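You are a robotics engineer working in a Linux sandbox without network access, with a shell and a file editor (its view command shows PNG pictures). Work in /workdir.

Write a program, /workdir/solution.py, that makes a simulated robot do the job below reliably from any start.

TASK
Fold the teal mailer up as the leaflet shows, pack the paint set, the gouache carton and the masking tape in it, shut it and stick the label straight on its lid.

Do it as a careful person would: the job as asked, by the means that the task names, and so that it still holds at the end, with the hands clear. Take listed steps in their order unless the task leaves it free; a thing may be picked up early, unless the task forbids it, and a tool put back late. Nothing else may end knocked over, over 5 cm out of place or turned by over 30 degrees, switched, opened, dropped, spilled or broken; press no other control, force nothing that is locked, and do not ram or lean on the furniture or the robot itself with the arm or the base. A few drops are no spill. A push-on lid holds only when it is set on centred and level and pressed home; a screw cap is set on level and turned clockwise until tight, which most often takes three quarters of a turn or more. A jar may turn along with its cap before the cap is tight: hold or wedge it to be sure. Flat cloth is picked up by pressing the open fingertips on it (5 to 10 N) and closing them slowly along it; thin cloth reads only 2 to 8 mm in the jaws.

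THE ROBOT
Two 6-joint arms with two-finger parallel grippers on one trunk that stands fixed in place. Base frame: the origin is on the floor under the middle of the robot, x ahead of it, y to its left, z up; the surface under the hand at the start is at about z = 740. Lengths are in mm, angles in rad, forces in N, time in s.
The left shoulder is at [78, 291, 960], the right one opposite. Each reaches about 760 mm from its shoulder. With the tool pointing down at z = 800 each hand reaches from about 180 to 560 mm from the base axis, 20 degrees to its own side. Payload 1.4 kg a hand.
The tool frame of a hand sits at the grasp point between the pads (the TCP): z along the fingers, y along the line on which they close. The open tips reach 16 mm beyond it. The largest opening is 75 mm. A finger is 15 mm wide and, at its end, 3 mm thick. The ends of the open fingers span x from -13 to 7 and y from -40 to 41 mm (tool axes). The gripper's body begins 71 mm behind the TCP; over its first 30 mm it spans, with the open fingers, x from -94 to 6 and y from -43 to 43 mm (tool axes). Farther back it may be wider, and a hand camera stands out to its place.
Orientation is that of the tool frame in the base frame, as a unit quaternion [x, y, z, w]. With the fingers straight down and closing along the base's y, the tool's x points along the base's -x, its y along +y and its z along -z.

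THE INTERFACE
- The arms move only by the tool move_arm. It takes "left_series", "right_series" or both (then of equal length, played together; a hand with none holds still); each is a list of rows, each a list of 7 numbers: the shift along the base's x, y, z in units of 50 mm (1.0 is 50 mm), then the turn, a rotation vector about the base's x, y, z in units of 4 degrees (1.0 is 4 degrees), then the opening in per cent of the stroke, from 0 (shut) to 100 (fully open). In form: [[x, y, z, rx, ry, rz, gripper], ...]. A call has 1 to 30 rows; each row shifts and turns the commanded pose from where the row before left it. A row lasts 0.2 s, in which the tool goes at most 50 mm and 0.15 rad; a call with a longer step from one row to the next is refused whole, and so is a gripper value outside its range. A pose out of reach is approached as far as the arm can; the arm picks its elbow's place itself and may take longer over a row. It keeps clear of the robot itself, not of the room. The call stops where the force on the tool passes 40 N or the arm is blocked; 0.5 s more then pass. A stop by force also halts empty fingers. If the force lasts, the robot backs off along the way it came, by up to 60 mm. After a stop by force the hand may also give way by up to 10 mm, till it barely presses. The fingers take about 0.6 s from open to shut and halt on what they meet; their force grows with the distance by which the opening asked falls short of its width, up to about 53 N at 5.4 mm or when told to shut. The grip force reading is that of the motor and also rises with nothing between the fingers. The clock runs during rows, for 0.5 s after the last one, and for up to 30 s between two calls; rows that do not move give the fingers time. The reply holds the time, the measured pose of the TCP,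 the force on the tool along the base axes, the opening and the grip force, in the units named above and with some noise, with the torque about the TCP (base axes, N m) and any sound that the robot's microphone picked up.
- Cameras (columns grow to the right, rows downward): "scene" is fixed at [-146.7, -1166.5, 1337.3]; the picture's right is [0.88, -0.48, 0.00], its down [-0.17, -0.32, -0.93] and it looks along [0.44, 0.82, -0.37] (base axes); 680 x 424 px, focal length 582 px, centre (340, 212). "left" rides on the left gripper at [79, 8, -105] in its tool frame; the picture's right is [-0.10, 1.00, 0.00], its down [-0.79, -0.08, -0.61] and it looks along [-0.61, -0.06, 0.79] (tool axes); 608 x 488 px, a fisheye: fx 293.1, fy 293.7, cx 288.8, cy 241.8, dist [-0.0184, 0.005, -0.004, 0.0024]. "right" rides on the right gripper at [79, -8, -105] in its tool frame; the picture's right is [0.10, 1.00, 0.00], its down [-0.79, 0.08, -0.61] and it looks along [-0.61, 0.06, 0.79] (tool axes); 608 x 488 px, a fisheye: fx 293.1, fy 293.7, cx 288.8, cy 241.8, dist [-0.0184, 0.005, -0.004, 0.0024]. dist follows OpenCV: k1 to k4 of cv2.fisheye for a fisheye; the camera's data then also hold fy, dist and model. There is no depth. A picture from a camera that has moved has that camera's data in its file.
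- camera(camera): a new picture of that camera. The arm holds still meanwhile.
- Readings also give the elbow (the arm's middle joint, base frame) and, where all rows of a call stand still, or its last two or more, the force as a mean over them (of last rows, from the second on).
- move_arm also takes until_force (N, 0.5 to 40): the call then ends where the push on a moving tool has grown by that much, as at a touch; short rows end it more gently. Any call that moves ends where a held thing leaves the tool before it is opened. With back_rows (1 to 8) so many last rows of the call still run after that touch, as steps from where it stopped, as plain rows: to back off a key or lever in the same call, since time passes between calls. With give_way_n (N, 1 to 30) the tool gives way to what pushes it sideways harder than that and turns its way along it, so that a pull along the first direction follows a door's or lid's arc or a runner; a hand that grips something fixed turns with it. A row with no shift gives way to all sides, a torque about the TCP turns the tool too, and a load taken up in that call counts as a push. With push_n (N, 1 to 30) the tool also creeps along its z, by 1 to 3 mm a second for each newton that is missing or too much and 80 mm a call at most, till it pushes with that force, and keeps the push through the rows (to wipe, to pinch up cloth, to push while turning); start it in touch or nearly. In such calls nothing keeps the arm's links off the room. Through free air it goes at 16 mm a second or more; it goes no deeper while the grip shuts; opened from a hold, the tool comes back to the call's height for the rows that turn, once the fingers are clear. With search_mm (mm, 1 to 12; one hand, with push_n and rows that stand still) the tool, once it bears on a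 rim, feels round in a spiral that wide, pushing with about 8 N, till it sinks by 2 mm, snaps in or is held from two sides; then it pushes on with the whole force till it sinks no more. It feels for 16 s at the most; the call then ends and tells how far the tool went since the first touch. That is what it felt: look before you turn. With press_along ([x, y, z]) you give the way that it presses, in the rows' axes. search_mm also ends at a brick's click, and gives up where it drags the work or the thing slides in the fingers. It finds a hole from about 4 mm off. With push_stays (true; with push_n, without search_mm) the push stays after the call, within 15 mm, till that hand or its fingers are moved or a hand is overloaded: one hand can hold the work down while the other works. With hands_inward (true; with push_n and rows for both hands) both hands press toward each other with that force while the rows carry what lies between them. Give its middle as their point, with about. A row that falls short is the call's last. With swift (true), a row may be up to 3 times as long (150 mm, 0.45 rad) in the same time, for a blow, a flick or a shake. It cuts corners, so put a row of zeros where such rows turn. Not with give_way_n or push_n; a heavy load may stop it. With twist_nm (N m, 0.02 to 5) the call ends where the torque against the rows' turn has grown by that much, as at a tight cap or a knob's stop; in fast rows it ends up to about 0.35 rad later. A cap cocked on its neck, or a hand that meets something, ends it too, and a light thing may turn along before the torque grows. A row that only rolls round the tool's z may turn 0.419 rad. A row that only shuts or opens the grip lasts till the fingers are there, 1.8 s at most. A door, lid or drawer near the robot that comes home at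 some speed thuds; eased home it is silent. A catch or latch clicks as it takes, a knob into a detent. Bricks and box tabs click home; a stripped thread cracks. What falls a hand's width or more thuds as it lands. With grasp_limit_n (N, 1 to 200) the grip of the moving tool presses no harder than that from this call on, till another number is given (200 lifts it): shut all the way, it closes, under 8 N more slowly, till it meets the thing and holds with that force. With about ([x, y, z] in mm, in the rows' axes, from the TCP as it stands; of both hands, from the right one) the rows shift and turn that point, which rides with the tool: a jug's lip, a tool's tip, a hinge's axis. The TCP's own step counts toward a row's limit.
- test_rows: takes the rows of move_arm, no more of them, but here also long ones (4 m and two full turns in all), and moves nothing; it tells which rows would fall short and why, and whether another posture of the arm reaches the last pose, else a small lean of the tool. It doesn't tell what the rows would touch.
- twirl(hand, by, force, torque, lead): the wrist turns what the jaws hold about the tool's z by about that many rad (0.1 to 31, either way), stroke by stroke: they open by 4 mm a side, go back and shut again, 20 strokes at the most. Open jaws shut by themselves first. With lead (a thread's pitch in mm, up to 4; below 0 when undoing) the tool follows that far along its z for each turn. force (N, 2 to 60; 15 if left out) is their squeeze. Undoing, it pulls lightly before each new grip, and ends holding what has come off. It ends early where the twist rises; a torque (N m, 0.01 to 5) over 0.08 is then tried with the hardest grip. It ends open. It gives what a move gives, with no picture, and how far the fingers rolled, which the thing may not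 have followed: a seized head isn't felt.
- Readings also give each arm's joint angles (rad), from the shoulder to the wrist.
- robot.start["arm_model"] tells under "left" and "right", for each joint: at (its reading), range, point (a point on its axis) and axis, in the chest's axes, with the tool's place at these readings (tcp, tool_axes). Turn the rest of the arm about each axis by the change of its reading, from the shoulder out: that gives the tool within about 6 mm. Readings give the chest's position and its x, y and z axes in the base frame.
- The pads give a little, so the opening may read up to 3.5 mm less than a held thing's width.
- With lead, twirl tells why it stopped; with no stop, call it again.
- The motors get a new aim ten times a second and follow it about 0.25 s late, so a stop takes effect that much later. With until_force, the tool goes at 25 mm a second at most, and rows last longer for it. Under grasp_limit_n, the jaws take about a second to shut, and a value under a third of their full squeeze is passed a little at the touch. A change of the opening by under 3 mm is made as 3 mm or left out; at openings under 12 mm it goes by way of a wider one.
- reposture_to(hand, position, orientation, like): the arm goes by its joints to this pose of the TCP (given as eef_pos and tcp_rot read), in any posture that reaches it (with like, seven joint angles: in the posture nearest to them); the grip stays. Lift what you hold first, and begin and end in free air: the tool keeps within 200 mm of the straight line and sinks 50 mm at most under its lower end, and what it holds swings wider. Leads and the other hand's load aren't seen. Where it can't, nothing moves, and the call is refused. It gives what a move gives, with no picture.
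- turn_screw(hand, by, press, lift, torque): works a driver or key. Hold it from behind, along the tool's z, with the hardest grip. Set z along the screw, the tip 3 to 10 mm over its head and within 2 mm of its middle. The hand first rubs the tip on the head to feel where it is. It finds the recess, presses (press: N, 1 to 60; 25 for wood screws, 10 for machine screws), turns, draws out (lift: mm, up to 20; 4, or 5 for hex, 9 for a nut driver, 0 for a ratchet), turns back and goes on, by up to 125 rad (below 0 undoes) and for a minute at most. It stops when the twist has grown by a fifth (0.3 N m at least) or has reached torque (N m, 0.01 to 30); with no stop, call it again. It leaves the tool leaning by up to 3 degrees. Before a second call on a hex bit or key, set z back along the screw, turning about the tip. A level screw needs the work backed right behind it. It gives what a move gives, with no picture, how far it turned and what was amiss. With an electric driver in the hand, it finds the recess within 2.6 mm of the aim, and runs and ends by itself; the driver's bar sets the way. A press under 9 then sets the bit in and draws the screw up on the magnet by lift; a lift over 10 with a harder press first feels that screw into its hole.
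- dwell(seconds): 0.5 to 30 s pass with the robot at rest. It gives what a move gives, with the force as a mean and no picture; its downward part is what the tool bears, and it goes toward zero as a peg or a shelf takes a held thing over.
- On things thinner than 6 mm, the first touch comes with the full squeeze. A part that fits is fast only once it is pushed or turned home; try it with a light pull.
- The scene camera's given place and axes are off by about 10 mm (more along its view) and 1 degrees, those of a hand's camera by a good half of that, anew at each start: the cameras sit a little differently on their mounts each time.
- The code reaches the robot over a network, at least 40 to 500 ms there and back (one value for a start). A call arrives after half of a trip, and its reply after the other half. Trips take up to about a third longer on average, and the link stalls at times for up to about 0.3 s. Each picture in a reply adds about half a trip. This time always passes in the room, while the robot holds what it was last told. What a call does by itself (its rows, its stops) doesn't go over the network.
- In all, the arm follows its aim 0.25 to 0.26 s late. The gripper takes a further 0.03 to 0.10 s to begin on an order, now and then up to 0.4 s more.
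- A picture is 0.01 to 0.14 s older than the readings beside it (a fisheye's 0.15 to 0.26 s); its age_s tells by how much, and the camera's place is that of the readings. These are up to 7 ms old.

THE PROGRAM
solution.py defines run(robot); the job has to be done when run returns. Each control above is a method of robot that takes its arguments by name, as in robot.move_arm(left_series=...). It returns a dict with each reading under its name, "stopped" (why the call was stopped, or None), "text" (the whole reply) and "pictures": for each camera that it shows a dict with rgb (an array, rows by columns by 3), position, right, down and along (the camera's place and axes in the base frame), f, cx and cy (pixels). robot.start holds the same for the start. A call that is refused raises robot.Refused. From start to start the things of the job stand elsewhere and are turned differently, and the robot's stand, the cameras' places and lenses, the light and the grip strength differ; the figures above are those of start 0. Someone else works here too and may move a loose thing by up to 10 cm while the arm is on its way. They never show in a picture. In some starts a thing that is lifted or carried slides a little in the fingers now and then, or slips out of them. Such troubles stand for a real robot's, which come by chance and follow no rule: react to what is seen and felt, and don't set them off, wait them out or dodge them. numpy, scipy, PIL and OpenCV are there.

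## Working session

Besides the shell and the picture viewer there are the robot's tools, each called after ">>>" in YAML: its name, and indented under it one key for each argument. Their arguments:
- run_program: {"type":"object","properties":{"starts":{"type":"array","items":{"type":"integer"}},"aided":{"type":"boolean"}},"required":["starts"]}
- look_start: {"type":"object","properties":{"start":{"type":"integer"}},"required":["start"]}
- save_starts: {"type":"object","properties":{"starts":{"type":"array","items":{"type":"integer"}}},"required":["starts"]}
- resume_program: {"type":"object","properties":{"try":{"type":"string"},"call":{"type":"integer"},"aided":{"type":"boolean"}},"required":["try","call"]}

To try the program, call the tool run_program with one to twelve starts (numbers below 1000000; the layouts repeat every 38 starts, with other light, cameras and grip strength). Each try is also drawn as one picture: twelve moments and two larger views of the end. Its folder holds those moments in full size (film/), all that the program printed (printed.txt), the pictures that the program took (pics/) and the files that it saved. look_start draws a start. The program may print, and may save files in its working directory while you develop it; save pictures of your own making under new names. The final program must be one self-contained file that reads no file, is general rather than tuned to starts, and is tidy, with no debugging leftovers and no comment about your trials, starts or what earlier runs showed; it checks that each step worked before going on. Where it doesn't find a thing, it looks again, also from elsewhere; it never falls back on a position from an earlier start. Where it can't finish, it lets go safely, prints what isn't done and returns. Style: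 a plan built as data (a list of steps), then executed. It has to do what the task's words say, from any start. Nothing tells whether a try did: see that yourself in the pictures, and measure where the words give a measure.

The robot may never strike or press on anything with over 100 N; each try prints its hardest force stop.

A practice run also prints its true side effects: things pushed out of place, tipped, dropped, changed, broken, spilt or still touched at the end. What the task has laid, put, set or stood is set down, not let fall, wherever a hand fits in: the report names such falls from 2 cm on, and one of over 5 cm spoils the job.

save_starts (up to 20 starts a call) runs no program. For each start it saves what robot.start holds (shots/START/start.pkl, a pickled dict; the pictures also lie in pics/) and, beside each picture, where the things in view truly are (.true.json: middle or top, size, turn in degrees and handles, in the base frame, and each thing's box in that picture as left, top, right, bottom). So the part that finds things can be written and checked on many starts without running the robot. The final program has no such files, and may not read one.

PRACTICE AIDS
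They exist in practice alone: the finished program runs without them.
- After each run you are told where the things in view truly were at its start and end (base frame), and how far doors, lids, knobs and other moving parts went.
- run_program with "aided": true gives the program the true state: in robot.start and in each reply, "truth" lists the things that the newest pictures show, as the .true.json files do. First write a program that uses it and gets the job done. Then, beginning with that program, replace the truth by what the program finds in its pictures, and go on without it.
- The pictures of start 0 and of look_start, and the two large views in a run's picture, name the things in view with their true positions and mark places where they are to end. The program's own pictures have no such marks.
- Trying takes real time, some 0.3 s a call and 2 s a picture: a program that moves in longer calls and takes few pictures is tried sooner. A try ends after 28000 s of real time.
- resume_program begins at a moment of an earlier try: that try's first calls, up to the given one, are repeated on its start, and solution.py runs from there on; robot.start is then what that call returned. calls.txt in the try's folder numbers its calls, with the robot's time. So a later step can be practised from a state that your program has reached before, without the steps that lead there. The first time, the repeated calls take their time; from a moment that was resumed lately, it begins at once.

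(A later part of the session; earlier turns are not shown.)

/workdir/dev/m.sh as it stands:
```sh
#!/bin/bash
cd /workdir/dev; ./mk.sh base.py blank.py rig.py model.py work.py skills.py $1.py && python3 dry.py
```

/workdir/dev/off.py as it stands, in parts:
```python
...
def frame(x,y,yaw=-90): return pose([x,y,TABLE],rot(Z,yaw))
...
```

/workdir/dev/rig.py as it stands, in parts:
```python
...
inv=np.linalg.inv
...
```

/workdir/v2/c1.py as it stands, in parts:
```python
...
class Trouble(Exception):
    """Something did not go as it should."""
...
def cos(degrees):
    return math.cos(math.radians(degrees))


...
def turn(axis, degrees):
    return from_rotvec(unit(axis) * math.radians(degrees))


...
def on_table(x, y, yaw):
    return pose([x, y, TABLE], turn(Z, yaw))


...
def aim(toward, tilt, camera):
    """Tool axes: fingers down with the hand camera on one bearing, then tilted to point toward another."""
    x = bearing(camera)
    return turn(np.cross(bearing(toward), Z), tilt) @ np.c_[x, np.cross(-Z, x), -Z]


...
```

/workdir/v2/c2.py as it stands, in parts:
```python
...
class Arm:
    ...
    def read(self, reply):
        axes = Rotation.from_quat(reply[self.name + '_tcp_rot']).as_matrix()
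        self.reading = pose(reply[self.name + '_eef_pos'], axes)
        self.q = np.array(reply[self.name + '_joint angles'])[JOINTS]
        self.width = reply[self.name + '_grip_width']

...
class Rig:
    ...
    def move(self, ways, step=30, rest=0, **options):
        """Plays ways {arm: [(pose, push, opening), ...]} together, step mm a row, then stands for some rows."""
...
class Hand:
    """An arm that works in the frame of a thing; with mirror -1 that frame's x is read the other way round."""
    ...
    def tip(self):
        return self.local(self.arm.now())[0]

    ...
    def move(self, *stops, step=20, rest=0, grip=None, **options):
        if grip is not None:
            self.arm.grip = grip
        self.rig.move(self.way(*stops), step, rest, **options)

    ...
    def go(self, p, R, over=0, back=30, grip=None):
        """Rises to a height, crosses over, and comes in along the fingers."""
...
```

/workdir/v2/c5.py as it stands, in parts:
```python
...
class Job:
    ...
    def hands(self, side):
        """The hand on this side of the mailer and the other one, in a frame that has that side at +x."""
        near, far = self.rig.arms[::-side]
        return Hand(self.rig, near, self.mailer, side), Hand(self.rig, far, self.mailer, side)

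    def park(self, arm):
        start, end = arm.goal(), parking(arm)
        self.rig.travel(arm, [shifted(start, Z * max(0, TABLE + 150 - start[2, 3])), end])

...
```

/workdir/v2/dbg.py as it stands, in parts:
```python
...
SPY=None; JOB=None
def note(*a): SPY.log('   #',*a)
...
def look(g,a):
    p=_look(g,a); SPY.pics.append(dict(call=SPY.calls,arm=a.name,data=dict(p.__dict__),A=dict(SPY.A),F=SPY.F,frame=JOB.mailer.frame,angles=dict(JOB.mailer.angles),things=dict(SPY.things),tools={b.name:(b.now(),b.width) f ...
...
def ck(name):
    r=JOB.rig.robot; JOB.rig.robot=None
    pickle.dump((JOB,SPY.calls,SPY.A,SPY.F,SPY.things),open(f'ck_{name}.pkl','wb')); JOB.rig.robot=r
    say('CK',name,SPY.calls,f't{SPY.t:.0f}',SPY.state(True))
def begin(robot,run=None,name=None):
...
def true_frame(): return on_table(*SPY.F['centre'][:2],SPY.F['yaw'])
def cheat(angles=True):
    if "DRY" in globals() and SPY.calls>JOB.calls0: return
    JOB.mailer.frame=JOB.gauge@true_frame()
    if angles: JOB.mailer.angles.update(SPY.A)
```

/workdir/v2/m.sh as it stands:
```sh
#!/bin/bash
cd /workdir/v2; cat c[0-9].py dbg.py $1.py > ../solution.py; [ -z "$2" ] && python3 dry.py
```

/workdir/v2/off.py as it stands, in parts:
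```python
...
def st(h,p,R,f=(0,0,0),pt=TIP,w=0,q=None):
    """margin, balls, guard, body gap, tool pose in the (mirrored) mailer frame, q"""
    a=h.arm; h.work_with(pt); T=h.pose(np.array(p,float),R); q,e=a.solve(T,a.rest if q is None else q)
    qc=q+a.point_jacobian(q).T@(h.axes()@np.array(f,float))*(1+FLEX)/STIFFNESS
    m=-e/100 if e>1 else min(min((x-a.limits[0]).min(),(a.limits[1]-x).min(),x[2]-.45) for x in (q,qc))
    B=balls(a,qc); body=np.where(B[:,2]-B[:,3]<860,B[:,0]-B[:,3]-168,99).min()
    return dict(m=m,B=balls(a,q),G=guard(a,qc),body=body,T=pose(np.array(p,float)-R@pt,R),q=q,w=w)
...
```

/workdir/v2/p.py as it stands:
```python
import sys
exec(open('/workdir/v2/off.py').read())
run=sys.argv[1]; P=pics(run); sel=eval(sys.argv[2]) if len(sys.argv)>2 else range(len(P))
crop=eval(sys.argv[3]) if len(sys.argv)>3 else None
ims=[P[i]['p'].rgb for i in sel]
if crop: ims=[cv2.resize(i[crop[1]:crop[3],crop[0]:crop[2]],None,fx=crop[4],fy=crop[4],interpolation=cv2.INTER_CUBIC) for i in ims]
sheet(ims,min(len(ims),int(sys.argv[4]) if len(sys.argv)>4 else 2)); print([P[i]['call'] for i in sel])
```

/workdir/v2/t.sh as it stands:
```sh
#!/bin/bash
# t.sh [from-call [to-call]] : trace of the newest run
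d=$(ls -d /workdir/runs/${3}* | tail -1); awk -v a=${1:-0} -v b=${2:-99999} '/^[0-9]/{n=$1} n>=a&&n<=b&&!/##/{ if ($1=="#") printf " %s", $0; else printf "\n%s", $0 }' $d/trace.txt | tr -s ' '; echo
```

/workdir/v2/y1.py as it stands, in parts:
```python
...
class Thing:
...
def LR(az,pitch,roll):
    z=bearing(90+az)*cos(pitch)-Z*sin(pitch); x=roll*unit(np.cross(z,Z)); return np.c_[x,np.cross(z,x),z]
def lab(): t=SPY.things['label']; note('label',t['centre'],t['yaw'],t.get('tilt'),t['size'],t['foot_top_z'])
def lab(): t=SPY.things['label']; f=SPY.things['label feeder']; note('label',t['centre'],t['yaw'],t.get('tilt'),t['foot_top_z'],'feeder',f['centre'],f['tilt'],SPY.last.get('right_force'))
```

```bash
cd /workdir/v2; cat > x30.py <<'E'
exec(open('/workdir/v2/y1.py').read())
def experiment(robot):
    j=begin(robot,'050','cal'); rig=j.rig; j.gauge=j.mailer.frame@inv(true_frame()); j.park(rig.left); j.park(rig.right)
    t=SPY.things['label']; F=j.gauge@on_table(*t['centre'][:2],t['yaw']); h=Hand(rig,rig.right,Thing(F)); first=True
    for az,pitch,x,d in ((0,45,28,9),(15,45,0,9),(30,45,0,9),(40,35,0,9),(40,25,0,9),(20,17,0,9),(40,14,0,9)):
        R=LR(az,pitch,-1); p=np.array([x,-11,75.])-d*LR(0,pitch*cos(az),-1)[:,2]; note(az,pitch,d)
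        h.go(p-R[:,2]*40,R,200*first,back=0,grip=44 if pitch>30 else 30); first=False
        h.move((p,R),step=8,rest=2)
        try: h.move((p,R),grip=0,rest=6)
        except Trouble: pass
        z=h.tip()[2]; h.move((p,R,4*Z),step=8,rest=3); lab()
        if h.tip()[2]-z>7: break
        h.move((p,R),rest=1); h.move((p,R),grip=30,rest=3); h.move((p-R[:,2]*40,R),step=5,rest=1)
    ck('a'); rig.look(rig.right)
E
./m.sh x30;  grep 'GAP\|JOI\|BODY\|HIT\|TROU' /tmp/dry/trace.txt
```

```text
CK a 91 t104 @=(424,25,741,-67,0)
END 92 t104 @=(424,25,741,-67,0) []
```

>>> resume_program:
  try: "113_start11"
  call: 40
  aided: true

```text
start 11: the program ran to its end; ended at 147 s after 28 calls; force stops 0; side effects: none; picture: runs/117_start11/film.png
truly, at the start (base frame, mm): teal mailer middle [424.0, 25.0, 741.0], turned -67.0 degrees; paint set middle [518.0, 330.0, 750.0], turned 20.0 degrees; teal mailer inside top [428.0, 27.0, 743.0], turned -67.0 degrees; gouache carton middle [405.0, 340.0, 751.0], turned 161.0 degrees; masking tape middle [441.0, 507.0, 749.0], turned 161.0 degrees; label middle [473.0, -305.0, 815.0], turned -85.0 degrees; teal mailer left inner wall middle [353.0, 193.0, 741.0], turned to 0.0 degrees (shut 90.0, open 0.0); sienna watercolour pan middle [393.0, -558.0, 752.0], turned -91.0 degrees; teal mailer left wall top middle [365.0, 165.0, 741.0], turned to 0.0 degrees (shut 90.0, open 0.0); teal mailer left outer wall middle [377.0, 136.0, 741.0], turned to -0.0 degrees (shut 90.0, open 0.0); lime watercolour pan middle [457.0, -557.0, 752.0], turned -84.0 degrees; rose watercolour pan middle [393.0, -603.0, 752.0], turned -90.0 degrees; teal mailer left front ear middle [303.0, 98.0, 741.0], turned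 to -0.0 degrees (shut 90.0, open 0.0); label feeder middle [523.0, -301.0, 777.0], turned -85.0 degrees; teal mailer left back ear middle [455.0, 163.0, 741.0], turned to 0.0 degrees (shut 90.0, open 0.0); grey watercolour pan middle [457.0, -605.0, 752.0], turned -93.0 degrees
truly, at the end (base frame, mm): teal mailer middle [424.0, 25.0, 741.0], turned -67.0 degrees; paint set middle [518.0, 330.0, 750.0], turned 20.0 degrees; teal mailer inside top [428.0, 27.0, 743.0], turned -67.0 degrees; gouache carton middle [405.0, 340.0, 751.0], turned 161.0 degrees; masking tape middle [441.0, 507.0, 749.0], turned 161.0 degrees; label middle [649.0, -302.0, 741.0], turned -77.0 degrees; label feeder middle [524.0, -302.0, 777.0], turned -84.0 degrees; teal mailer right inner wall middle [496.0, -142.0, 741.0], turned to 0.0 degrees (shut 90.0, open 0.0); teal mailer right wall top middle [484.0, -114.0, 741.0], turned to 0.0 degrees (shut 90.0, open 0.0); teal mailer right front ear middle [393.0, -113.0, 741.0], turned to -0.0 degrees (shut 90.0, open 0.0); teal mailer right outer wall middle [472.0, -86.0, 741.0], turned to -0.0 degrees (shut 90.0, open 0.0); lime watercolour pan middle [457.0, -557.0, 752.0], turned -84.0 degrees; teal mailer left inner wall middle [353.0, 193.0, 741.0], turned to 0.0 degrees (shut 90.0, open 0.0); sienna watercolour pan middle [393.0, -558.0, 752.0], turned -91.0 degrees; teal mailer left wall top middle [365.0, 165.0, 741.0], turned to 0.0 degrees (shut 90.0, open 0.0); teal mailer right back ear middle [545.0, -48.0, 741.0], turned to 0.0 degrees (shut 90.0, open 0.0)
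truly, parts that move: teal mailer left inner wall turns from 90 (shut) to 0 (open) degrees: 0 at the start, 0 to 0 on the way, 0 at the end; teal mailer left wall top turns from 90 (shut) to 0 (open) degrees: 0 at the start, 0 to 0 on the way, 0 at the end; teal mailer left outer wall turns from 90 (shut) to 0 (open) degrees: -0 at the start, -0 to -0 on the way, -0 at the end; teal mailer left front ear turns from 90 (shut) to 0 (open) degrees: -0 at the start, -0 to -0 on the way, -0 at the end; teal mailer left back ear turns from 90 (shut) to 0 (open) degrees: 0 at the start, 0 to 0 on the way, 0 at the end; teal mailer back wall turns from 90 (shut) to 0 (open) degrees: -0 at the start, -0 to -0 on the way, -0 at the end; teal mailer lid turns from 90 (shut) to 0 (open) degrees: -0 at the start, -0 to -0 on the way, -0 at the end; teal mailer front wall turns from 90 (shut) to 0 (open) degrees: 0 at the start, 0 to 0 on the way, 0 at the end
CK a 67 t147 @=(424,25,741,-67,0)
END 68 t147 @=(424,25,741,-67,0) []
```

```bash
cd /workdir/v2; ./t.sh 44
```

```text
44 R 345,-108,82 e0,1,1 w44 | 
45 R 344,-109,84 e-0,-0,3 w0 | 
46 R 343,-110,83 e-1,-1,2 f0,0,4 w0 | # label [473.0, -305.0, 823.0] -85.0 0 [815.0, 832.0] feeder [523.0, -301.0, 777.0] 0 [-4.3, -0.2, -2.0]
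47 R 344,-110,85 e0,-1,3 w0 | 
48 R 346,-106,89 e2,3,8 w30 | 
49 R 335,-134,110 e-0,2,1 w30 | # 15 45 9
50 R 317,-127,110 e1,1,1 w44 | 
51 R 318,-100,81 e0,1,0 w44 | 
52 R 323,-103,87 e5,-3,6 w1 | 
53 R 322,-104,86 e4,-3,5 f0,0,4 w1 | # label [474.0, -307.0, 824.0] -84.0 0 [815.0, 832.0] feeder [524.0, -302.0, 777.0] 0 [-2.8, -4.1, -0.7]
54 R 322,-104,86 e5,-4,5 w1 | 
55 R 320,-100,85 e3,0,4 w30 | 
56 R 316,-129,111 e0,-0,1 w30 | # 30 45 9
57 R 324,-128,110 e1,1,1 w44 | 
58 R 316,-101,81 e-1,0,0 w44 | 
59 R 322,-106,88 e5,-5,8 w4 | 
60 R 321,-105,89 e3,-4,8 f0,0,4 w4 | # label [475.0, -307.0, 824.0] -84.0 0 [815.0, 834.0] feeder [524.0, -302.0, 777.0] 0 [-1.9, -3.2, -2.0]
61 R 322,-107,88 e4,-6,7 w4 | 
62 R 317,-104,81 e-0,-3,0 w30 | 
63 R 324,-128,109 e0,0,0 w30 | # 40 35 9
64 R 330,-132,104 e0,0,2 w44 | 
65 R 316,-104,79 e-1,-2,-0 w44 | 
66 R 315,-108,77 e-2,-6,-2 w0 | 
67 R 317,-93,98 e0,9,19 f0,0,4 w0 | # label [649.0, -302.0, 741.0] -77.0 0 [740.0, 741.0] feeder [524.0, -302.0, 777.0] 0 [0.6, -0.3, -0.9]
```

```bash
cd /workdir/v2; cat > x30.py <<'E'
exec(open('/workdir/v2/y1.py').read())
def experiment(robot):
    j=begin(robot,'050','cal'); rig=j.rig; j.gauge=j.mailer.frame@inv(true_frame()); j.park(rig.left); j.park(rig.right)
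    t=SPY.things['label']; F=j.gauge@on_table(*t['centre'][:2],t['yaw']); h=Hand(rig,rig.right,Thing(F)); first=True
    R=LR(0,35,-1); p=np.array([0,-11,75.])-8*R[:,2]
    h.go(p-R[:,2]*40,R,200,back=0,grip=36); h.move((p,R),step=8,rest=2)
    def test(name,*s,**k):
        note(name); h.move(*s,step=8,rest=4,**k); lab()
        if norm(h.tip()-p)>11: raise Trouble(name)
    test('soft',(p,R),grip=0,grasp_limit_n=4); test('up',(p,R,3*Z)); test('up',(p,R,5*Z)); test('out',(p,R,-3*Y))
    test('hard',(p,R,4*Z),grasp_limit_n=200)
    test('x',(p,R,5*X)); test('-x',(p,R,-5*X)); test('in',(p,R,5*Y)); test('down',(p,R,-5*Z))
    test('yaw',(p,turn(Z,8)@R,3*Z)); test('roll',(p,turn(Y,-10)@R,3*Z)); test('roll',(p,turn(Y,-20)@R,3*Z))
    test('back',(p,R,2*Z)); test('open',(p,R,1*Z),grip=4); test('shut',(p,R,2*Z),grip=0); test('up',(p,R,4*Z))
E
./m.sh x30;  grep 'GAP\|JOI\|BODY\|HIT\|TROU' /tmp/dry/trace.txt
```

```text
END 60 t45 @=(424,25,741,-67,0) []
```

>>> resume_program:
  try: "113_start11"
  call: 40
  aided: true

```text
start 11: the program ran to its end; ended at 135 s after 20 calls; force stops 0; side effects: pc label is still touched; picture: runs/118_start11/film.png
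truly, at the start (base frame, mm): teal mailer middle [424.0, 25.0, 741.0], turned -67.0 degrees; paint set middle [518.0, 330.0, 750.0], turned 20.0 degrees; teal mailer inside top [428.0, 27.0, 743.0], turned -67.0 degrees; gouache carton middle [405.0, 340.0, 751.0], turned 161.0 degrees; masking tape middle [441.0, 507.0, 749.0], turned 161.0 degrees; label middle [473.0, -305.0, 815.0], turned -85.0 degrees; teal mailer left inner wall middle [353.0, 193.0, 741.0], turned to 0.0 degrees (shut 90.0, open 0.0); sienna watercolour pan middle [393.0, -558.0, 752.0], turned -91.0 degrees; teal mailer left wall top middle [365.0, 165.0, 741.0], turned to 0.0 degrees (shut 90.0, open 0.0); teal mailer left outer wall middle [377.0, 136.0, 741.0], turned to -0.0 degrees (shut 90.0, open 0.0); lime watercolour pan middle [457.0, -557.0, 752.0], turned -84.0 degrees; rose watercolour pan middle [393.0, -603.0, 752.0], turned -90.0 degrees; teal mailer left front ear middle [303.0, 98.0, 741.0], turned to -0.0 degrees (shut 90.0, open 0.0); label feeder middle [523.0, -301.0, 777.0], turned -85.0 degrees; teal mailer left back ear middle [455.0, 163.0, 741.0], turned to 0.0 degrees (shut 90.0, open 0.0); grey watercolour pan middle [457.0, -605.0, 752.0], turned -93.0 degrees
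truly, at the end (base frame, mm): teal mailer middle [424.0, 25.0, 741.0], turned -67.0 degrees; paint set middle [518.0, 330.0, 750.0], turned 20.0 degrees; teal mailer inside top [428.0, 27.0, 743.0], turned -67.0 degrees; gouache carton middle [405.0, 340.0, 751.0], turned 161.0 degrees; masking tape middle [441.0, 507.0, 749.0], turned 161.0 degrees; label middle [473.0, -305.0, 822.0], turned -85.0 degrees; label feeder middle [523.0, -301.0, 777.0], turned -85.0 degrees; teal mailer right inner wall middle [496.0, -142.0, 741.0], turned to 0.0 degrees (shut 90.0, open 0.0); teal mailer right wall top middle [484.0, -114.0, 741.0], turned to 0.0 degrees (shut 90.0, open 0.0); teal mailer right front ear middle [393.0, -113.0, 741.0], turned to -0.0 degrees (shut 90.0, open 0.0); teal mailer right outer wall middle [472.0, -86.0, 741.0], turned to -0.0 degrees (shut 90.0, open 0.0); lime watercolour pan middle [457.0, -557.0, 752.0], turned -84.0 degrees; sienna watercolour pan middle [393.0, -558.0, 752.0], turned -91.0 degrees; teal mailer left inner wall middle [353.0, 193.0, 741.0], turned to 0.0 degrees (shut 90.0, open 0.0); teal mailer left wall top middle [365.0, 165.0, 741.0], turned to 0.0 degrees (shut 90.0, open 0.0); teal mailer right back ear middle [545.0, -48.0, 741.0], turned to 0.0 degrees (shut 90.0, open 0.0)
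truly, parts that move: teal mailer left inner wall turns from 90 (shut) to 0 (open) degrees: 0 at the start, 0 to 0 on the way, 0 at the end; teal mailer left wall top turns from 90 (shut) to 0 (open) degrees: 0 at the start, 0 to 0 on the way, 0 at the end; teal mailer left outer wall turns from 90 (shut) to 0 (open) degrees: -0 at the start, -0 to -0 on the way, -0 at the end; teal mailer left front ear turns from 90 (shut) to 0 (open) degrees: -0 at the start, -0 to -0 on the way, -0 at the end; teal mailer left back ear turns from 90 (shut) to 0 (open) degrees: 0 at the start, 0 to 0 on the way, 0 at the end; teal mailer back wall turns from 90 (shut) to 0 (open) degrees: -0 at the start, -0 to -0 on the way, -0 at the end; teal mailer lid turns from 90 (shut) to 0 (open) degrees: -0 at the start, -0 to -0 on the way, -0 at the end; teal mailer front wall turns from 90 (shut) to 0 (open) degrees: 0 at the start, 0 to 0 on the way, 0 at the end
END 60 t135 @=(424,25,741,-67,0) []
```

```bash
cd /workdir/v2; ./t.sh 44
```

```text
44 R 318,-100,80 e0,1,1 w36 | # soft
45 R 319,-98,80 e2,2,0 w0 | # label [473.0, -305.0, 822.0] -85.0 0 [815.0, 829.0] feeder [523.0, -301.0, 777.0] 0 [-0.3, 0.1, 0.8] # up
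46 R 319,-99,80 e2,2,0 f0,0,3 w1 | # label [473.0, -305.0, 822.0] -85.0 0 [815.0, 829.0] feeder [523.0, -301.0, 777.0] 0 [0.8, -0.3, -3.0] # up
47 R 319,-100,79 e2,1,-0 f0,0,5 w1 | # label [473.0, -305.0, 822.0] -85.0 0 [815.0, 829.0] feeder [523.0, -301.0, 777.0] 0 [-0.3, -0.3, -5.9] # out
48 R 321,-98,82 e3,2,2 f-1,-3,0 w0 | # label [473.0, -305.0, 822.0] -85.0 0 [815.0, 828.0] feeder [523.0, -301.0, 777.0] 0 [4.2, 0.0, 0.5] # hard
49 R 318,-99,79 e1,1,-0 f0,0,4 w1 | # label [473.0, -305.0, 822.0] -85.0 0 [815.0, 829.0] feeder [523.0, -301.0, 777.0] 0 [-0.3, -0.1, -4.4] # x
50 R 320,-100,80 e3,0,0 f5,-2,0 w0 | # label [473.0, -305.0, 822.0] -85.0 0 [815.0, 828.0] feeder [523.0, -301.0, 777.0] 0 [1.8, 4.8, 1.1] # -x
51 R 319,-98,81 e2,2,1 f-5,2,0 w0 | # label [473.0, -305.0, 822.0] -85.0 0 [815.0, 828.0] feeder [523.0, -301.0, 777.0] 0 [1.5, -4.5, 0.0] # in
52 R 319,-100,79 e1,0,-1 f2,5,0 w1 | # label [473.0, -305.0, 822.0] -85.0 0 [815.0, 829.0] feeder [523.0, -301.0, 777.0] 0 [-4.8, 0.6, -0.6] # down
53 R 320,-98,81 e2,2,2 f0,0,-5 w1 | # label [473.0, -305.0, 822.0] -85.0 0 [815.0, 828.0] feeder [523.0, -301.0, 777.0] 0 [3.3, -0.4, 4.5] # yaw
54 R 317,-100,82 e-0,0,2 f0,0,3 w2 | # label [473.0, -305.0, 822.0] -85.0 0 [815.0, 829.0] feeder [523.0, -301.0, 777.0] 0 [-0.8, 0.8, -3.3] # roll
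55 R 319,-100,81 e1,1,1 f0,0,3 w2 | # label [473.0, -305.0, 822.0] -85.0 0 [815.0, 829.0] feeder [523.0, -301.0, 777.0] 0 [0.4, 0.6, -2.3] # roll
56 R 320,-101,82 e2,0,2 f0,0,3 w4 | # label [473.0, -305.0, 822.0] -85.0 0 [815.0, 830.0] feeder [523.0, -301.0, 778.0] 0 [0.2, -1.2, -2.1] # back
57 R 319,-102,81 e2,-2,1 f0,0,2 w0 | # label [473.0, -305.0, 822.0] -85.0 0 [815.0, 828.0] feeder [523.0, -301.0, 777.0] 0 [-3.1, 0.0, 2.4] # open
58 R 320,-101,79 e2,-1,-0 f0,0,1 w4 | # label [473.0, -305.0, 820.0] -85.0 0 [815.0, 825.0] feeder [523.0, -301.0, 777.0] 0 [-0.7, 1.1, 0.7] # shut
59 R 319,-100,81 e2,0,1 f0,0,2 w0 | # label [473.0, -305.0, 822.0] -85.0 0 [815.0, 828.0] feeder [523.0, -301.0, 777.0] 0 [-2.9, -1.8, 0.1] # up
60 R 319,-101,80 e2,-0,0 f0,0,4 w0 | # label [473.0, -305.0, 822.0] -85.0 0 [815.0, 828.0] feeder [523.0, -301.0, 777.0] 0 [-0.8, 0.6, -0.5]
```

```bash
cd /workdir/v2; cat >> y1.py <<'E'
def LR2(az,bend,roll): return turn(X,-bend)@LR(az,0,roll)
E
cat > x30.py <<'E'
exec(open('/workdir/v2/y1.py').read())
def experiment(robot):
    j=begin(robot,'050','cal'); rig=j.rig; j.gauge=j.mailer.frame@inv(true_frame()); j.park(rig.left); j.park(rig.right)
    t=SPY.things['label']; F=j.gauge@on_table(*t['centre'][:2],t['yaw']); h=Hand(rig,rig.right,Thing(F)); first=200
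    for az,bend,roll,d in ((25,24,1,9),(15,45,-1,9),(28,45,-1,9),(42,45,-1,9),(42,30,-1,9),(42,20,-1,9)):
        R=LR2(az,bend,roll); b=-LR(0,bend,1)[:,2]; p=np.array([0,-11,75.])+d*b; note(az,bend,roll)
        h.go(p+b*40,R,first,back=0,grip=44 if bend>30 else 30); first=200*(roll>0)
        h.move((p,R),step=8,rest=2)
        try: h.move((p,R),grip=0,rest=6)
        except Trouble: pass
        z=h.tip()[2]; h.move((p,R,4*Z),step=8,rest=3); lab()
        if h.tip()[2]-z>7: break
        h.move((p,R),rest=1); h.move((p,R),grip=30,rest=3); h.move((p+b*40,R),step=5,rest=1)
    ck('a'); rig.look(rig.right)
E
./m.sh x30;  grep 'GAP\|JOI\|BODY\|HIT\|TROU' /tmp/dry/trace.txt
```

```text
CK a 85 t98 @=(424,25,741,-67,0)
END 86 t98 @=(424,25,741,-67,0) []
```

>>> resume_program:
  try: "113_start11"
  call: 40
  aided: true

```text
start 11: the program ran to its end; ended at 189 s after 46 calls; force stops 0; side effects: none; picture: runs/119_start11/film.png
truly, at the start (base frame, mm): teal mailer middle [424.0, 25.0, 741.0], turned -67.0 degrees; paint set middle [518.0, 330.0, 750.0], turned 20.0 degrees; teal mailer inside top [428.0, 27.0, 743.0], turned -67.0 degrees; gouache carton middle [405.0, 340.0, 751.0], turned 161.0 degrees; masking tape middle [441.0, 507.0, 749.0], turned 161.0 degrees; label middle [473.0, -305.0, 815.0], turned -85.0 degrees; teal mailer left inner wall middle [353.0, 193.0, 741.0], turned to 0.0 degrees (shut 90.0, open 0.0); sienna watercolour pan middle [393.0, -558.0, 752.0], turned -91.0 degrees; teal mailer left wall top middle [365.0, 165.0, 741.0], turned to 0.0 degrees (shut 90.0, open 0.0); teal mailer left outer wall middle [377.0, 136.0, 741.0], turned to -0.0 degrees (shut 90.0, open 0.0); lime watercolour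 pan middle [457.0, -557.0, 752.0], turned -84.0 degrees; rose watercolour pan middle [393.0, -603.0, 752.0], turned -90.0 degrees; teal mailer left front ear middle [303.0, 98.0, 741.0], turned to -0.0 degrees (shut 90.0, open 0.0); label feeder middle [523.0, -301.0, 777.0], turned -85.0 degrees; teal mailer left back ear middle [455.0, 163.0, 741.0], turned to 0.0 degrees (shut 90.0, open 0.0); grey watercolour pan middle [457.0, -605.0, 752.0], turned -93.0 degrees
truly, at the end (base frame, mm): teal mailer middle [424.0, 25.0, 741.0], turned -67.0 degrees; paint set middle [518.0, 330.0, 750.0], turned 20.0 degrees; teal mailer inside top [428.0, 27.0, 743.0], turned -67.0 degrees; gouache carton middle [405.0, 340.0, 751.0], turned 161.0 degrees; masking tape middle [441.0, 507.0, 749.0], turned 161.0 degrees; label middle [473.0, -305.0, 815.0], turned -85.0 degrees; label feeder middle [523.0, -301.0, 777.0], turned -85.0 degrees; teal mailer right inner wall middle [496.0, -142.0, 741.0], turned to 0.0 degrees (shut 90.0, open 0.0); teal mailer right front ear middle [393.0, -113.0, 741.0], turned to -0.0 degrees (shut 90.0, open 0.0); teal mailer right wall top middle [484.0, -114.0, 741.0], turned to 0.0 degrees (shut 90.0, open 0.0); sienna watercolour pan middle [393.0, -558.0, 752.0], turned -91.0 degrees; lime watercolour pan middle [457.0, -557.0, 752.0], turned -84.0 degrees; teal mailer right outer wall middle [472.0, -86.0, 741.0], turned to -0.0 degrees (shut 90.0, open 0.0); teal mailer left inner wall middle [353.0, 193.0, 741.0], turned to 0.0 degrees (shut 90.0, open 0.0); teal mailer left wall top middle [365.0, 165.0, 741.0], turned to 0.0 degrees (shut 90.0, open 0.0); grey watercolour pan middle [457.0, -605.0, 752.0], turned -93.0 degrees
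truly, parts that move: teal mailer left inner wall turns from 90 (shut) to 0 (open) degrees: 0 at the start, 0 to 0 on the way, 0 at the end; teal mailer left wall top turns from 90 (shut) to 0 (open) degrees: 0 at the start, 0 to 0 on the way, 0 at the end; teal mailer left outer wall turns from 90 (shut) to 0 (open) degrees: -0 at the start, -0 to -0 on the way, -0 at the end; teal mailer left front ear turns from 90 (shut) to 0 (open) degrees: -0 at the start, -0 to -0 on the way, -0 at the end; teal mailer left back ear turns from 90 (shut) to 0 (open) degrees: 0 at the start, 0 to 0 on the way, 0 at the end; teal mailer back wall turns from 90 (shut) to 0 (open) degrees: -0 at the start, -0 to -0 on the way, -0 at the end; teal mailer lid turns from 90 (shut) to 0 (open) degrees: -0 at the start, -0 to -0 on the way, -0 at the end; teal mailer front wall turns from 90 (shut) to 0 (open) degrees: 0 at the start, 0 to 0 on the way, 0 at the end
CK a 85 t188 @=(424,25,741,-67,0)
END 86 t188 @=(424,25,741,-67,0) []
```

```bash
cd /workdir/v2; ./t.sh 44
```

```text
44 R 319,-100,80 e2,2,1 w30 | 
45 R 319,-100,80 e2,3,1 w0 | 
46 R 319,-101,79 e2,1,-0 f0,0,4 w0 | # label [473.0, -305.0, 820.0] -85.0 0 [815.0, 825.0] feeder [523.0, -301.0, 777.0] 0 [2.5, 0.3, -5.3]
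47 R 319,-101,79 e2,1,1 w0 | 
48 R 318,-101,82 e1,1,3 w30 | 
49 R 306,-136,94 e0,1,-1 w30 | # 15 45 -1
50 R 311,-127,193 e2,1,2 w44 | 
51 R 311,-128,111 e2,-1,2 w44 | 
52 R 319,-101,82 e1,-1,1 w44 | 
53 R 319,-100,83 e1,0,1 w0 | 
54 R 318,-101,83 e1,-0,1 f0,0,4 w0 | # label [473.0, -305.0, 823.0] -85.0 0 [815.0, 832.0] feeder [523.0, -301.0, 777.0] 0 [-0.9, -1.5, -3.9]
55 R 319,-100,83 e2,0,2 w0 | 
56 R 320,-99,82 e2,1,0 w30 | 
57 R 310,-127,110 e1,0,0 w30 | # 28 45 -1
58 R 309,-127,110 e0,-0,0 w44 | 
59 R 318,-101,83 e0,-1,2 w44 | 
60 R 320,-100,83 e2,0,1 w0 | 
61 R 318,-100,82 e1,0,0 f0,0,4 w0 | # label [473.0, -305.0, 823.0] -85.0 0 [815.0, 831.0] feeder [523.0, -301.0, 777.0] 0 [0.1, -0.3, -4.9]
62 R 320,-100,83 e2,0,1 w0 | 
63 R 319,-100,82 e1,0,1 w30 | 
64 R 310,-128,111 e1,-1,1 w30 | # 42 45 -1
65 R 310,-127,111 e1,0,2 w44 | 
66 R 319,-101,85 e1,-0,4 w44 | 
67 R 316,-105,89 e-1,-4,7 w0 | 
68 R 316,-105,88 e-2,-5,7 f0,0,4 w0 | # label [473.0, -304.0, 823.0] -85.0 0 [815.0, 832.0] feeder [523.0, -301.0, 777.0] 0 [-3.6, -4.6, -3.1]
69 R 316,-105,88 e-1,-5,6 w0 | 
70 R 318,-103,88 e0,-3,6 w30 | 
71 R 310,-127,111 e1,0,1 w30 | # 42 30 -1
72 R 306,-136,99 e-0,-2,-1 w30 | 
73 R 318,-101,82 e1,0,3 w30 | 
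74 R 318,-102,81 e1,-0,2 w0 | 
75 R 317,-102,81 e0,-1,1 f0,0,4 w0 | # label [473.0, -305.0, 821.0] -85.0 0 [815.0, 827.0] feeder [523.0, -301.0, 777.0] 0 [0.7, -2.1, -5.9]
76 R 318,-102,81 e1,-0,1 w0 | 
77 R 319,-100,80 e2,2,1 w30 | 
78 R 308,-134,100 e2,1,1 w30 | # 42 20 -1
79 R 307,-138,93 e1,-0,1 w30 | 
80 R 319,-101,80 e2,1,2 w30 | 
81 R 318,-101,79 e1,1,1 w0 | 
82 R 318,-101,78 e1,1,0 f0,0,4 w0 | # label [473.0, -305.0, 819.0] -85.0 0 [815.0, 824.0] feeder [523.0, -301.0, 777.0] 0 [2.1, -2.6, -6.2]
83 R 319,-101,79 e2,1,1 w0 | 
84 R 320,-98,83 e3,4,5 w30 | 
85 R 307,-139,92 e2,-1,1 w30 | 
```

```bash
cd /workdir/v2; cat > x30.py <<'E'
exec(open('/workdir/v2/y1.py').read())
def experiment(robot):
    j=begin(robot,'050','cal'); rig=j.rig; j.gauge=j.mailer.frame@inv(true_frame()); j.park(rig.left); j.park(rig.right)
    t=SPY.things['label']; F=j.gauge@on_table(*t['centre'][:2],t['yaw']); h=Hand(rig,rig.right,Thing(F)); first=200
    for az,bend,roll,d in ((30,45,-1,9),(40,32,-1,9),(15,22,-1,9),(40,15,-1,9)):
        R=LR2(az,bend,roll); b=-LR(0,bend,1)[:,2]; p=np.array([0,-11,75.])+d*b; note(az,bend,roll)
        h.go(p+b*40,R,first,back=0,grip=44 if bend>30 else 30); first=0
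        h.move((p,R),step=8,rest=2); h.move((p,R),grip=0,rest=6); z=h.tip()[2]
        for tw in (-6,-12,-18,8):
            h.move((p,turn(b,-tw)@R,3*Z),step=8,rest=3); note(tw,SPY.last['right_ft_torque'],SPY.last['right_grip_force']); lab()
            if h.tip()[2]-z>7: ck('a'); rig.look(rig.right); return
        h.move((p,R),rest=1); h.move((p,R),grip=30,rest=3); h.move((p+b*40,R),step=5,rest=1)
E
./m.sh x30;  grep 'GAP\|JOI\|BODY\|HIT\|TROU' /tmp/dry/trace.txt
```

```text
END 82 t87 @=(424,25,741,-67,0) []
```

>>> resume_program:
  try: "113_start11"
  call: 40
  aided: true

```text
start 11: the program ran to its end; ended at 108 s after 9 calls; force stops 0; side effects: pc label is still touched; picture: runs/120_start11/film.png
truly, at the start (base frame, mm): teal mailer middle [424.0, 25.0, 741.0], turned -67.0 degrees; paint set middle [518.0, 330.0, 750.0], turned 20.0 degrees; teal mailer inside top [428.0, 27.0, 743.0], turned -67.0 degrees; gouache carton middle [405.0, 340.0, 751.0], turned 161.0 degrees; masking tape middle [441.0, 507.0, 749.0], turned 161.0 degrees; label middle [473.0, -305.0, 815.0], turned -85.0 degrees; teal mailer left inner wall middle [353.0, 193.0, 741.0], turned to 0.0 degrees (shut 90.0, open 0.0); sienna watercolour pan middle [393.0, -558.0, 752.0], turned -91.0 degrees; teal mailer left wall top middle [365.0, 165.0, 741.0], turned to 0.0 degrees (shut 90.0, open 0.0); teal mailer left outer wall middle [377.0, 136.0, 741.0], turned to -0.0 degrees (shut 90.0, open 0.0); lime watercolour pan middle [457.0, -557.0, 752.0], turned -84.0 degrees; rose watercolour pan middle [393.0, -603.0, 752.0], turned -90.0 degrees; teal mailer left front ear middle [303.0, 98.0, 741.0], turned to -0.0 degrees (shut 90.0,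 open 0.0); label feeder middle [523.0, -301.0, 777.0], turned -85.0 degrees; teal mailer left back ear middle [455.0, 163.0, 741.0], turned to 0.0 degrees (shut 90.0, open 0.0); grey watercolour pan middle [457.0, -605.0, 752.0], turned -93.0 degrees
truly, at the end (base frame, mm): teal mailer middle [424.0, 25.0, 741.0], turned -67.0 degrees; paint set middle [518.0, 330.0, 750.0], turned 20.0 degrees; teal mailer inside top [428.0, 27.0, 743.0], turned -67.0 degrees; gouache carton middle [405.0, 340.0, 751.0], turned 161.0 degrees; masking tape middle [441.0, 507.0, 749.0], turned 161.0 degrees; label middle [476.0, -299.0, 828.0], turned -77.0 degrees; label feeder middle [524.0, -302.0, 777.0], turned -84.0 degrees; teal mailer right inner wall middle [496.0, -142.0, 741.0], turned to 0.0 degrees (shut 90.0, open 0.0); teal mailer right wall top middle [484.0, -114.0, 741.0], turned to 0.0 degrees (shut 90.0, open 0.0); teal mailer right front ear middle [393.0, -113.0, 741.0], turned to -0.0 degrees (shut 90.0, open 0.0); teal mailer right outer wall middle [472.0, -86.0, 741.0], turned to -0.0 degrees (shut 90.0, open 0.0); lime watercolour pan middle [457.0, -557.0, 752.0], turned -84.0 degrees; sienna watercolour pan middle [393.0, -558.0, 752.0], turned -91.0 degrees; teal mailer left inner wall middle [353.0, 193.0, 741.0], turned to 0.0 degrees (shut 90.0, open 0.0); teal mailer left wall top middle [365.0, 165.0, 741.0], turned to 0.0 degrees (shut 90.0, open 0.0); teal mailer right back ear middle [545.0, -48.0, 741.0], turned to 0.0 degrees (shut 90.0, open 0.0)
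truly, parts that move: teal mailer left inner wall turns from 90 (shut) to 0 (open) degrees: 0 at the start, 0 to 0 on the way, 0 at the end; teal mailer left wall top turns from 90 (shut) to 0 (open) degrees: 0 at the start, 0 to 0 on the way, 0 at the end; teal mailer left outer wall turns from 90 (shut) to 0 (open) degrees: -0 at the start, -0 to -0 on the way, -0 at the end; teal mailer left front ear turns from 90 (shut) to 0 (open) degrees: -0 at the start, -0 to -0 on the way, -0 at the end; teal mailer left back ear turns from 90 (shut) to 0 (open) degrees: 0 at the start, 0 to 0 on the way, 0 at the end; teal mailer back wall turns from 90 (shut) to 0 (open) degrees: -0 at the start, -0 to -0 on the way, -0 at the end; teal mailer lid turns from 90 (shut) to 0 (open) degrees: -0 at the start, -0 to -0 on the way, -0 at the end; teal mailer front wall turns from 90 (shut) to 0 (open) degrees: 0 at the start, 0 to 0 on the way, 0 at the end
CK a 48 t108 @=(424,25,741,-67,0)
END 49 t108 @=(424,25,741,-67,0) []
```

```bash
cd /workdir/v2; ./t.sh 44 | sed 's/\[473.0, -305.0, //; s/feeder \[523.0, -301.0, 777.0\] 0//'
```

```text
44 R 319,-98,83 e2,3,2 w44 | 
45 R 318,-99,82 e1,2,0 w0 | 
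46 R 317,-100,81 e-0,1,-0 f0,0,3 w0 | # -6 [0.78, 0.14, -0.3] 52.1 # label 824.0] -85.0 0 [815.0, 833.0] feeder [523.0, -301.0, 778.0] 0 [3.0, -0.5, -4.0]
47 R 319,-99,83 e2,2,1 f0,0,3 w1 | # -12 [0.87, 0.17, -0.6] 52.1 # label [474.0, -305.0, 826.0] -84.0 2 [816.0, 836.0] feeder [524.0, -301.0, 779.0] 2 [3.5, 0.9, -5.8]
48 R 319,-96,89 e2,4,8 f0,0,3 w0 | # -18 [-0.05, 0.05, -0.04] 52.1 # label [476.0, -299.0, 828.0] -77.0 28 [805.0, 851.0] feeder [524.0, -302.0, 777.0] 0 [-0.8, 0.2, -0.6]
```

```bash
cd /workdir/v2; cat >> y1.py <<'E'
def tabgrip(bend,az=35,x=-10,d=9,z=75,roll=-1):
    return np.array([x,-11,z])-d*LR(0,bend,1)[:,2],LR2(az,bend,roll)
def peel(j,bend):
    rig=j.rig; t=SPY.things['label']; F=j.gauge@on_table(*t['centre'][:2],t['yaw']); h=Hand(rig,rig.right,Thing(F))
    p,R=tabgrip(bend); h.go(*tabgrip(bend,d=49),200,back=0,grip=40); h.move((p,R),step=8,rest=2); h.move((p,R),grip=0,rest=6); z=h.tip()[2]; lab(); ck('pinched')
    for tw in (12,16,20,24):
        h.move((p,turn(Y,-tw)@R),step=30,rest=2); note(tw,SPY.last['right_ft_torque']); lab(); h.move((p,R,3*Z),rest=2); lab()
        if h.tip()[2]-z>7: break
    else: raise Trouble('stuck')
    h.move((p+Z*60,R)); lab()
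E
cat > x31.py <<'E'
exec(open('/workdir/v2/y1.py').read())
def experiment(robot):
    j=begin(robot,'105','parked'); rig=j.rig; peel(j,35); ck('free'); cheat(); h,L=j.hands(1)
    h.go(*tabgrip(18,z=110),130,back=0); lab()
    L.go(np.array([-150,10,100.]),aim(0,25,180),150,back=0,grip=75); rig.look(rig.left); rig.look(rig.right); ck('over')
    for z in (85,76,68,64):
        h.move(tabgrip(18,z=z),step=4,rest=2); rig.look(rig.left); lab()
    ck('laid')
E
./m.sh x31;  grep 'GAP\|JOI\|BODY\|HIT\|TROU' /tmp/dry/trace.txt
```

```text
CK pinched 421 t9 @=(391,29,741,-90,0)
TROUBLE stuck
END 429 t23 @=(391,29,741,-90,0) []
   ## TROUBLE stuck
```

```bash
cd /workdir/v2; sed -i "s/if h.tip()\[2\]-z>7: break/if h.tip()[2]-z>7 or 'DRY' in globals(): break/" y1.py; ./m.sh x31;  grep 'GAP\|JOI\|BODY\|HIT\|TROU' /tmp/dry/trace.txt
```

```text
CK pinched 421 t9 @=(391,29,741,-90,0)
CK free 424 t14 @=(391,29,741,-90,0)
CK over 428 t22 @=(391,29,741,-90,0)
TROUBLE the right hand cannot reach [368.  38. 815.]
END 432 t26 @=(391,29,741,-90,0) [429, 431]
429 R -10,-19,88 e0,0,0 w0 !fr,FEr,Or |  rJOINT3 rHIT fr:0@6 FEr:1@6 Or:3@6
431 R -11,-19,80 e0,0,0 w0 !fr,FEr,Or |  rJOINT3 rHIT fr:0@0 FEr:0@0 Or:3@0
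   ## TROUBLE the right hand cannot reach [368.  38. 815.]
```

```bash
cd /workdir/v2; sed -i "s/def tabgrip(bend,az=35,x=-10/def tabgrip(bend,az=20,x=5/" y1.py; sed -i 's/tabgrip(18,/tabgrip(36,/g; s/(85,76,68,64)/(95,85,76,68,62)/; s/z=110/z=115/' x31.py; ./m.sh x31;  grep 'GAP\|JOI\|BODY\|HIT\|TROU' /tmp/dry/trace.txt; python3 - <<'E'
exec(open('/workdir/v2/off.py').read()); exec(open('/workdir/v2/y1.py').read())
for F in ((390,30,-90),(390,30,-110),(400,0,-90),(420,-30,-90),(420,-30,-110)):
    h=Hand(RIG,RIG.right,Thing(on_table(*F)))
    print(F,[ ''.join('.+-#'[sum(k*(lambda x:x['m']>.08 and x['body']>0)(st(h,*tabgrip(b,az,z=60,roll=r))) for k,r in ((1,1),(2,-1)))] for b in (15,20,25,30,35,40,45,50)) for az in (-20,-10,0,10,20,30,40)])
E
```

```text
CK pinched 421 t9 @=(391,29,741,-90,0)
CK free 424 t14 @=(391,29,741,-90,0)
CK over 428 t22 @=(391,29,741,-90,0)
CK laid 438 t30 @=(391,29,741,-90,0)
END 438 t30 @=(391,29,741,-90,0) [429, 431, 433, 435, 437]
429 R 5,-18,100 e0,0,0 w0 |  rJOINT5
431 R 5,-18,90 e0,0,0 w0 |  rJOINT5
433 R 5,-18,81 e0,0,0 w0 |  rJOINT5
435 R 5,-18,73 e0,0,0 w0 |  rJOINT5
437 R 5,-18,67 e0,0,0 w0 |  rJOINT5
(390, 30, -90) ['++++++++', '++++++++', '..++++++', '-..+++++', '..-+++++', '..+#++++', '..+##+++']
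(390, 30, -110) ['........', '.+++++++', '++++++++', '++++++++', '..++++++', '...+++++', '...+++++']
(400, 0, -90) ['++++++++', '++++++++', '++++++++', '.#++++++', '.+##++++', '..+###++', '...+###+']
(420, -30, -90) ['++++++++', '++++++++', '#+++++++', '++#+++++', '.+####++', '..+#####', '...#####']
(420, -30, -110) ['..++++++', '++++++++', '++++++++', '++++++++', '++++++++', '++++++++', '..++++++']
```

```bash
cd /workdir/v2; sed -i "s/def tabgrip(bend,az=20,x=5/def tabgrip(bend,az=28,x=12/" y1.py; sed -i 's/tabgrip(36,/tabgrip(30,/g' x31.py; ./m.sh x31;  grep 'GAP\|JOI\|BODY\|HIT\|TROU' /tmp/dry/trace.txt
```

```text
CK pinched 421 t9 @=(391,29,741,-90,0)
CK free 424 t14 @=(391,29,741,-90,0)
CK over 428 t22 @=(391,29,741,-90,0)
CK laid 438 t30 @=(391,29,741,-90,0)
END 438 t30 @=(391,29,741,-90,0) []
```

>>> resume_program:
  try: "113_start11"
  call: 418
  aided: true

```text
start 11: the program ran to its end; ended at 944 s after 20 calls; force stops 0; side effects: pc label is still touched; pc mailer lid is still touched; picture: runs/121_start11/film.png
truly, at the start (base frame, mm): teal mailer middle [424.0, 25.0, 741.0], turned -67.0 degrees; paint set middle [518.0, 330.0, 750.0], turned 20.0 degrees; teal mailer inside top [428.0, 27.0, 743.0], turned -67.0 degrees; gouache carton middle [405.0, 340.0, 751.0], turned 161.0 degrees; masking tape middle [441.0, 507.0, 749.0], turned 161.0 degrees; label middle [473.0, -305.0, 815.0], turned -85.0 degrees; teal mailer left inner wall middle [353.0, 193.0, 741.0], turned to 0.0 degrees (shut 90.0, open 0.0); sienna watercolour pan middle [393.0, -558.0, 752.0], turned -91.0 degrees; teal mailer left wall top middle [365.0, 165.0, 741.0], turned to 0.0 degrees (shut 90.0, open 0.0); teal mailer left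 outer wall middle [377.0, 136.0, 741.0], turned to -0.0 degrees (shut 90.0, open 0.0); lime watercolour pan middle [457.0, -557.0, 752.0], turned -84.0 degrees; rose watercolour pan middle [393.0, -603.0, 752.0], turned -90.0 degrees; teal mailer left front ear middle [303.0, 98.0, 741.0], turned to -0.0 degrees (shut 90.0, open 0.0); label feeder middle [523.0, -301.0, 777.0], turned -85.0 degrees; teal mailer left back ear middle [455.0, 163.0, 741.0], turned to 0.0 degrees (shut 90.0, open 0.0); grey watercolour pan middle [457.0, -605.0, 752.0], turned -93.0 degrees
truly, at the end (base frame, mm): teal mailer middle [391.0, 29.0, 741.0], turned -90.0 degrees; label middle [382.0, 27.0, 819.0], turned -85.0 degrees; teal mailer lid middle [391.0, 29.0, 798.0], turned to 87.5 degrees (shut 90.0, open 0.0); teal mailer tuck flap middle [337.0, 29.0, 775.0], turned to 92.0 degrees (shut 90.0, open 0.0); teal mailer front wall middle [334.0, 29.0, 769.0], turned to 89.2 degrees (shut 90.0, open 0.0); teal mailer right wall top middle [391.0, -62.0, 797.0], turned to 82.8 degrees (shut 90.0, open 0.0); teal mailer left wall top middle [391.0, 119.0, 796.0], turned to 92.8 degrees (shut 90.0, open 0.0); teal mailer right outer wall middle [391.0, -65.0, 769.0], turned to 89.5 degrees (shut 90.0, open 0.0); teal mailer back wall middle [447.0, 29.0, 769.0], turned to 91.3 degrees (shut 90.0, open 0.0); teal mailer left lid wing middle [390.0, 108.0, 778.0], turned to 97.5 degrees (shut 90.0, open 0.0); teal mailer left outer wall middle [391.0, 122.0, 769.0], turned to 89.5 degrees (shut 90.0, open 0.0); teal mailer left front ear middle [359.0, 119.0, 768.0], turned to 89.5 degrees (shut 90.0, open 0.0); teal mailer left inner wall middle [391.0, 115.0, 769.0], turned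 to 86.5 degrees (shut 90.0, open 0.0); label feeder middle [523.0, -301.0, 777.0], turned -85.0 degrees; mailer leaflet middle [754.0, 402.0, 873.0], turned -89.0 degrees
truly, parts that move: teal mailer left inner wall turns from 90 (shut) to 0 (open) degrees: 0 at the start, 0 to 86.5 on the way, 86.5 at the end; teal mailer left wall top turns from 90 (shut) to 0 (open) degrees: 0 at the start, 0 to 92.8 on the way, 92.8 at the end; teal mailer left outer wall turns from 90 (shut) to 0 (open) degrees: -0 at the start, -0 to 89.5 on the way, 89.5 at the end; teal mailer left front ear turns from 90 (shut) to 0 (open) degrees: -0 at the start, -0 to 89.5 on the way, 89.5 at the end; teal mailer left back ear turns from 90 (shut) to 0 (open) degrees: 0 at the start, 0 to 0 on the way, 0 at the end; teal mailer front wall turns from 90 (shut) to 0 (open) degrees: 89.1 at the start, 89.1 to 89.2 on the way, 89.2 at the end; teal mailer tuck flap turns from 90 (shut) to 0 (open) degrees: 89 at the start, 89 to 92 on the way, 92 at the end; teal mailer right wall top turns from 90 (shut) to 0 (open) degrees: 82.8 at the start, 82.8 to 82.8 on the way, 82.8 at the end
CK pinched 421 t922 Il=86 Tl=93 Ol=90 FEl=90 BEl=90 FEr=90 Wl=98 fr=89 ba=91 Or=90 li=90 BEr=90 Tr=83 Wr=92 Ir=96 fl=89 @=(391,29,741,-90,0)
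CK free 424 t926 Il=86 Tl=93 Ol=90 FEl=90 BEl=90 FEr=90 Wl=98 fr=89 ba=91 Or=90 li=90 BEr=90 Tr=83 Wr=92 Ir=96 fl=89 @=(391,29,741,-90,0)
CK over 428 t934 Il=86 Tl=93 Ol=90 FEl=90 BEl=90 FEr=90 Wl=98 fr=89 ba=91 Or=90 li=90 BEr=90 Tr=83 Wr=92 Ir=96 fl=89 @=(391,29,741,-90,0)
CK laid 438 t944 Il=86 Tl=93 Ol=90 FEl=90 BEl=90 FEr=90 Wl=98 fr=89 ba=91 Or=90 li=88 BEr=90 Tr=83 Wr=92 Ir=96 fl=92 @=(391,29,741,-90,0)
END 438 t944 Il=86 Tl=93 Ol=90 FEl=90 BEl=90 FEr=90 Wl=98 fr=89 ba=91 Or=90 li=88 BEr=90 Tr=83 Wr=92 Ir=96 fl=92 @=(391,29,741,-90,0) []
```

```bash
cd /workdir/v2; ./t.sh | sed 's/feeder \[523.0, -301.0, 777.0\] 0//'; python3 p.py 121 "range(len(P))" "(130,90,470,340,1.2)" 3
```

```text
419 R 353,14,105 e0,-0,2 w40 | 
420 R 351,49,81 e-1,2,1 w40 | 
421 R 351,48,80 e-0,1,-1 w0 | # label [473.0, -305.0, 822.0] -85.0 0 [815.0, 829.0]  [-1.7, -0.9, 0.8]
422 R 352,47,80 e1,1,0 w0 | # 12 [0.02, 0.05, -0.05] # label [469.0, -302.0, 823.0] -81.0 45 [794.0, 851.0]  [0.9, -0.9, 0.0]
423 R 350,53,94 e-1,6,14 f0,0,3 w0 | # label [474.0, -301.0, 841.0] -79.0 51 [815.0, 867.0]  [-0.8, -0.7, 0.4]
424 R 350,47,141 e-1,0,1 w0 | # label [469.0, -303.0, 887.0] -80.0 48 [861.0, 912.0]  [0.0, 0.1, -3.1]
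425 R 14,-17,119 e2,2,-1 w0 | # label [385.0, 26.0, 865.0] -84.0 53 [838.0, 891.0]  [-0.9, 0.2, 0.7]
426 L -150,10,99 e0,-0,-1 w75 | 
429 R 14,-19,97 e2,-0,-2 w0 | # label [383.0, 26.0, 843.0] -85.0 52 [817.0, 870.0]  None
431 R 13,-18,89 e1,1,-1 w0 | # label [383.0, 27.0, 834.0] -84.0 52 [808.0, 861.0]  None
433 R 12,-19,80 e0,0,-1 w0 | # label [383.0, 27.0, 826.0] -85.0 52 [799.0, 853.0]  None
435 R 11,-19,72 e-1,-0,-1 w0 | # label [383.0, 27.0, 820.0] -85.0 52 [796.0, 845.0]  None
437 R 11,-18,66 e-1,1,-0 w0 !li | li=88 fl=92 # label [382.0, 27.0, 819.0] -85.0 51 [800.0, 838.0]  None
[427, 428, 430, 432, 434, 436, 438]
```

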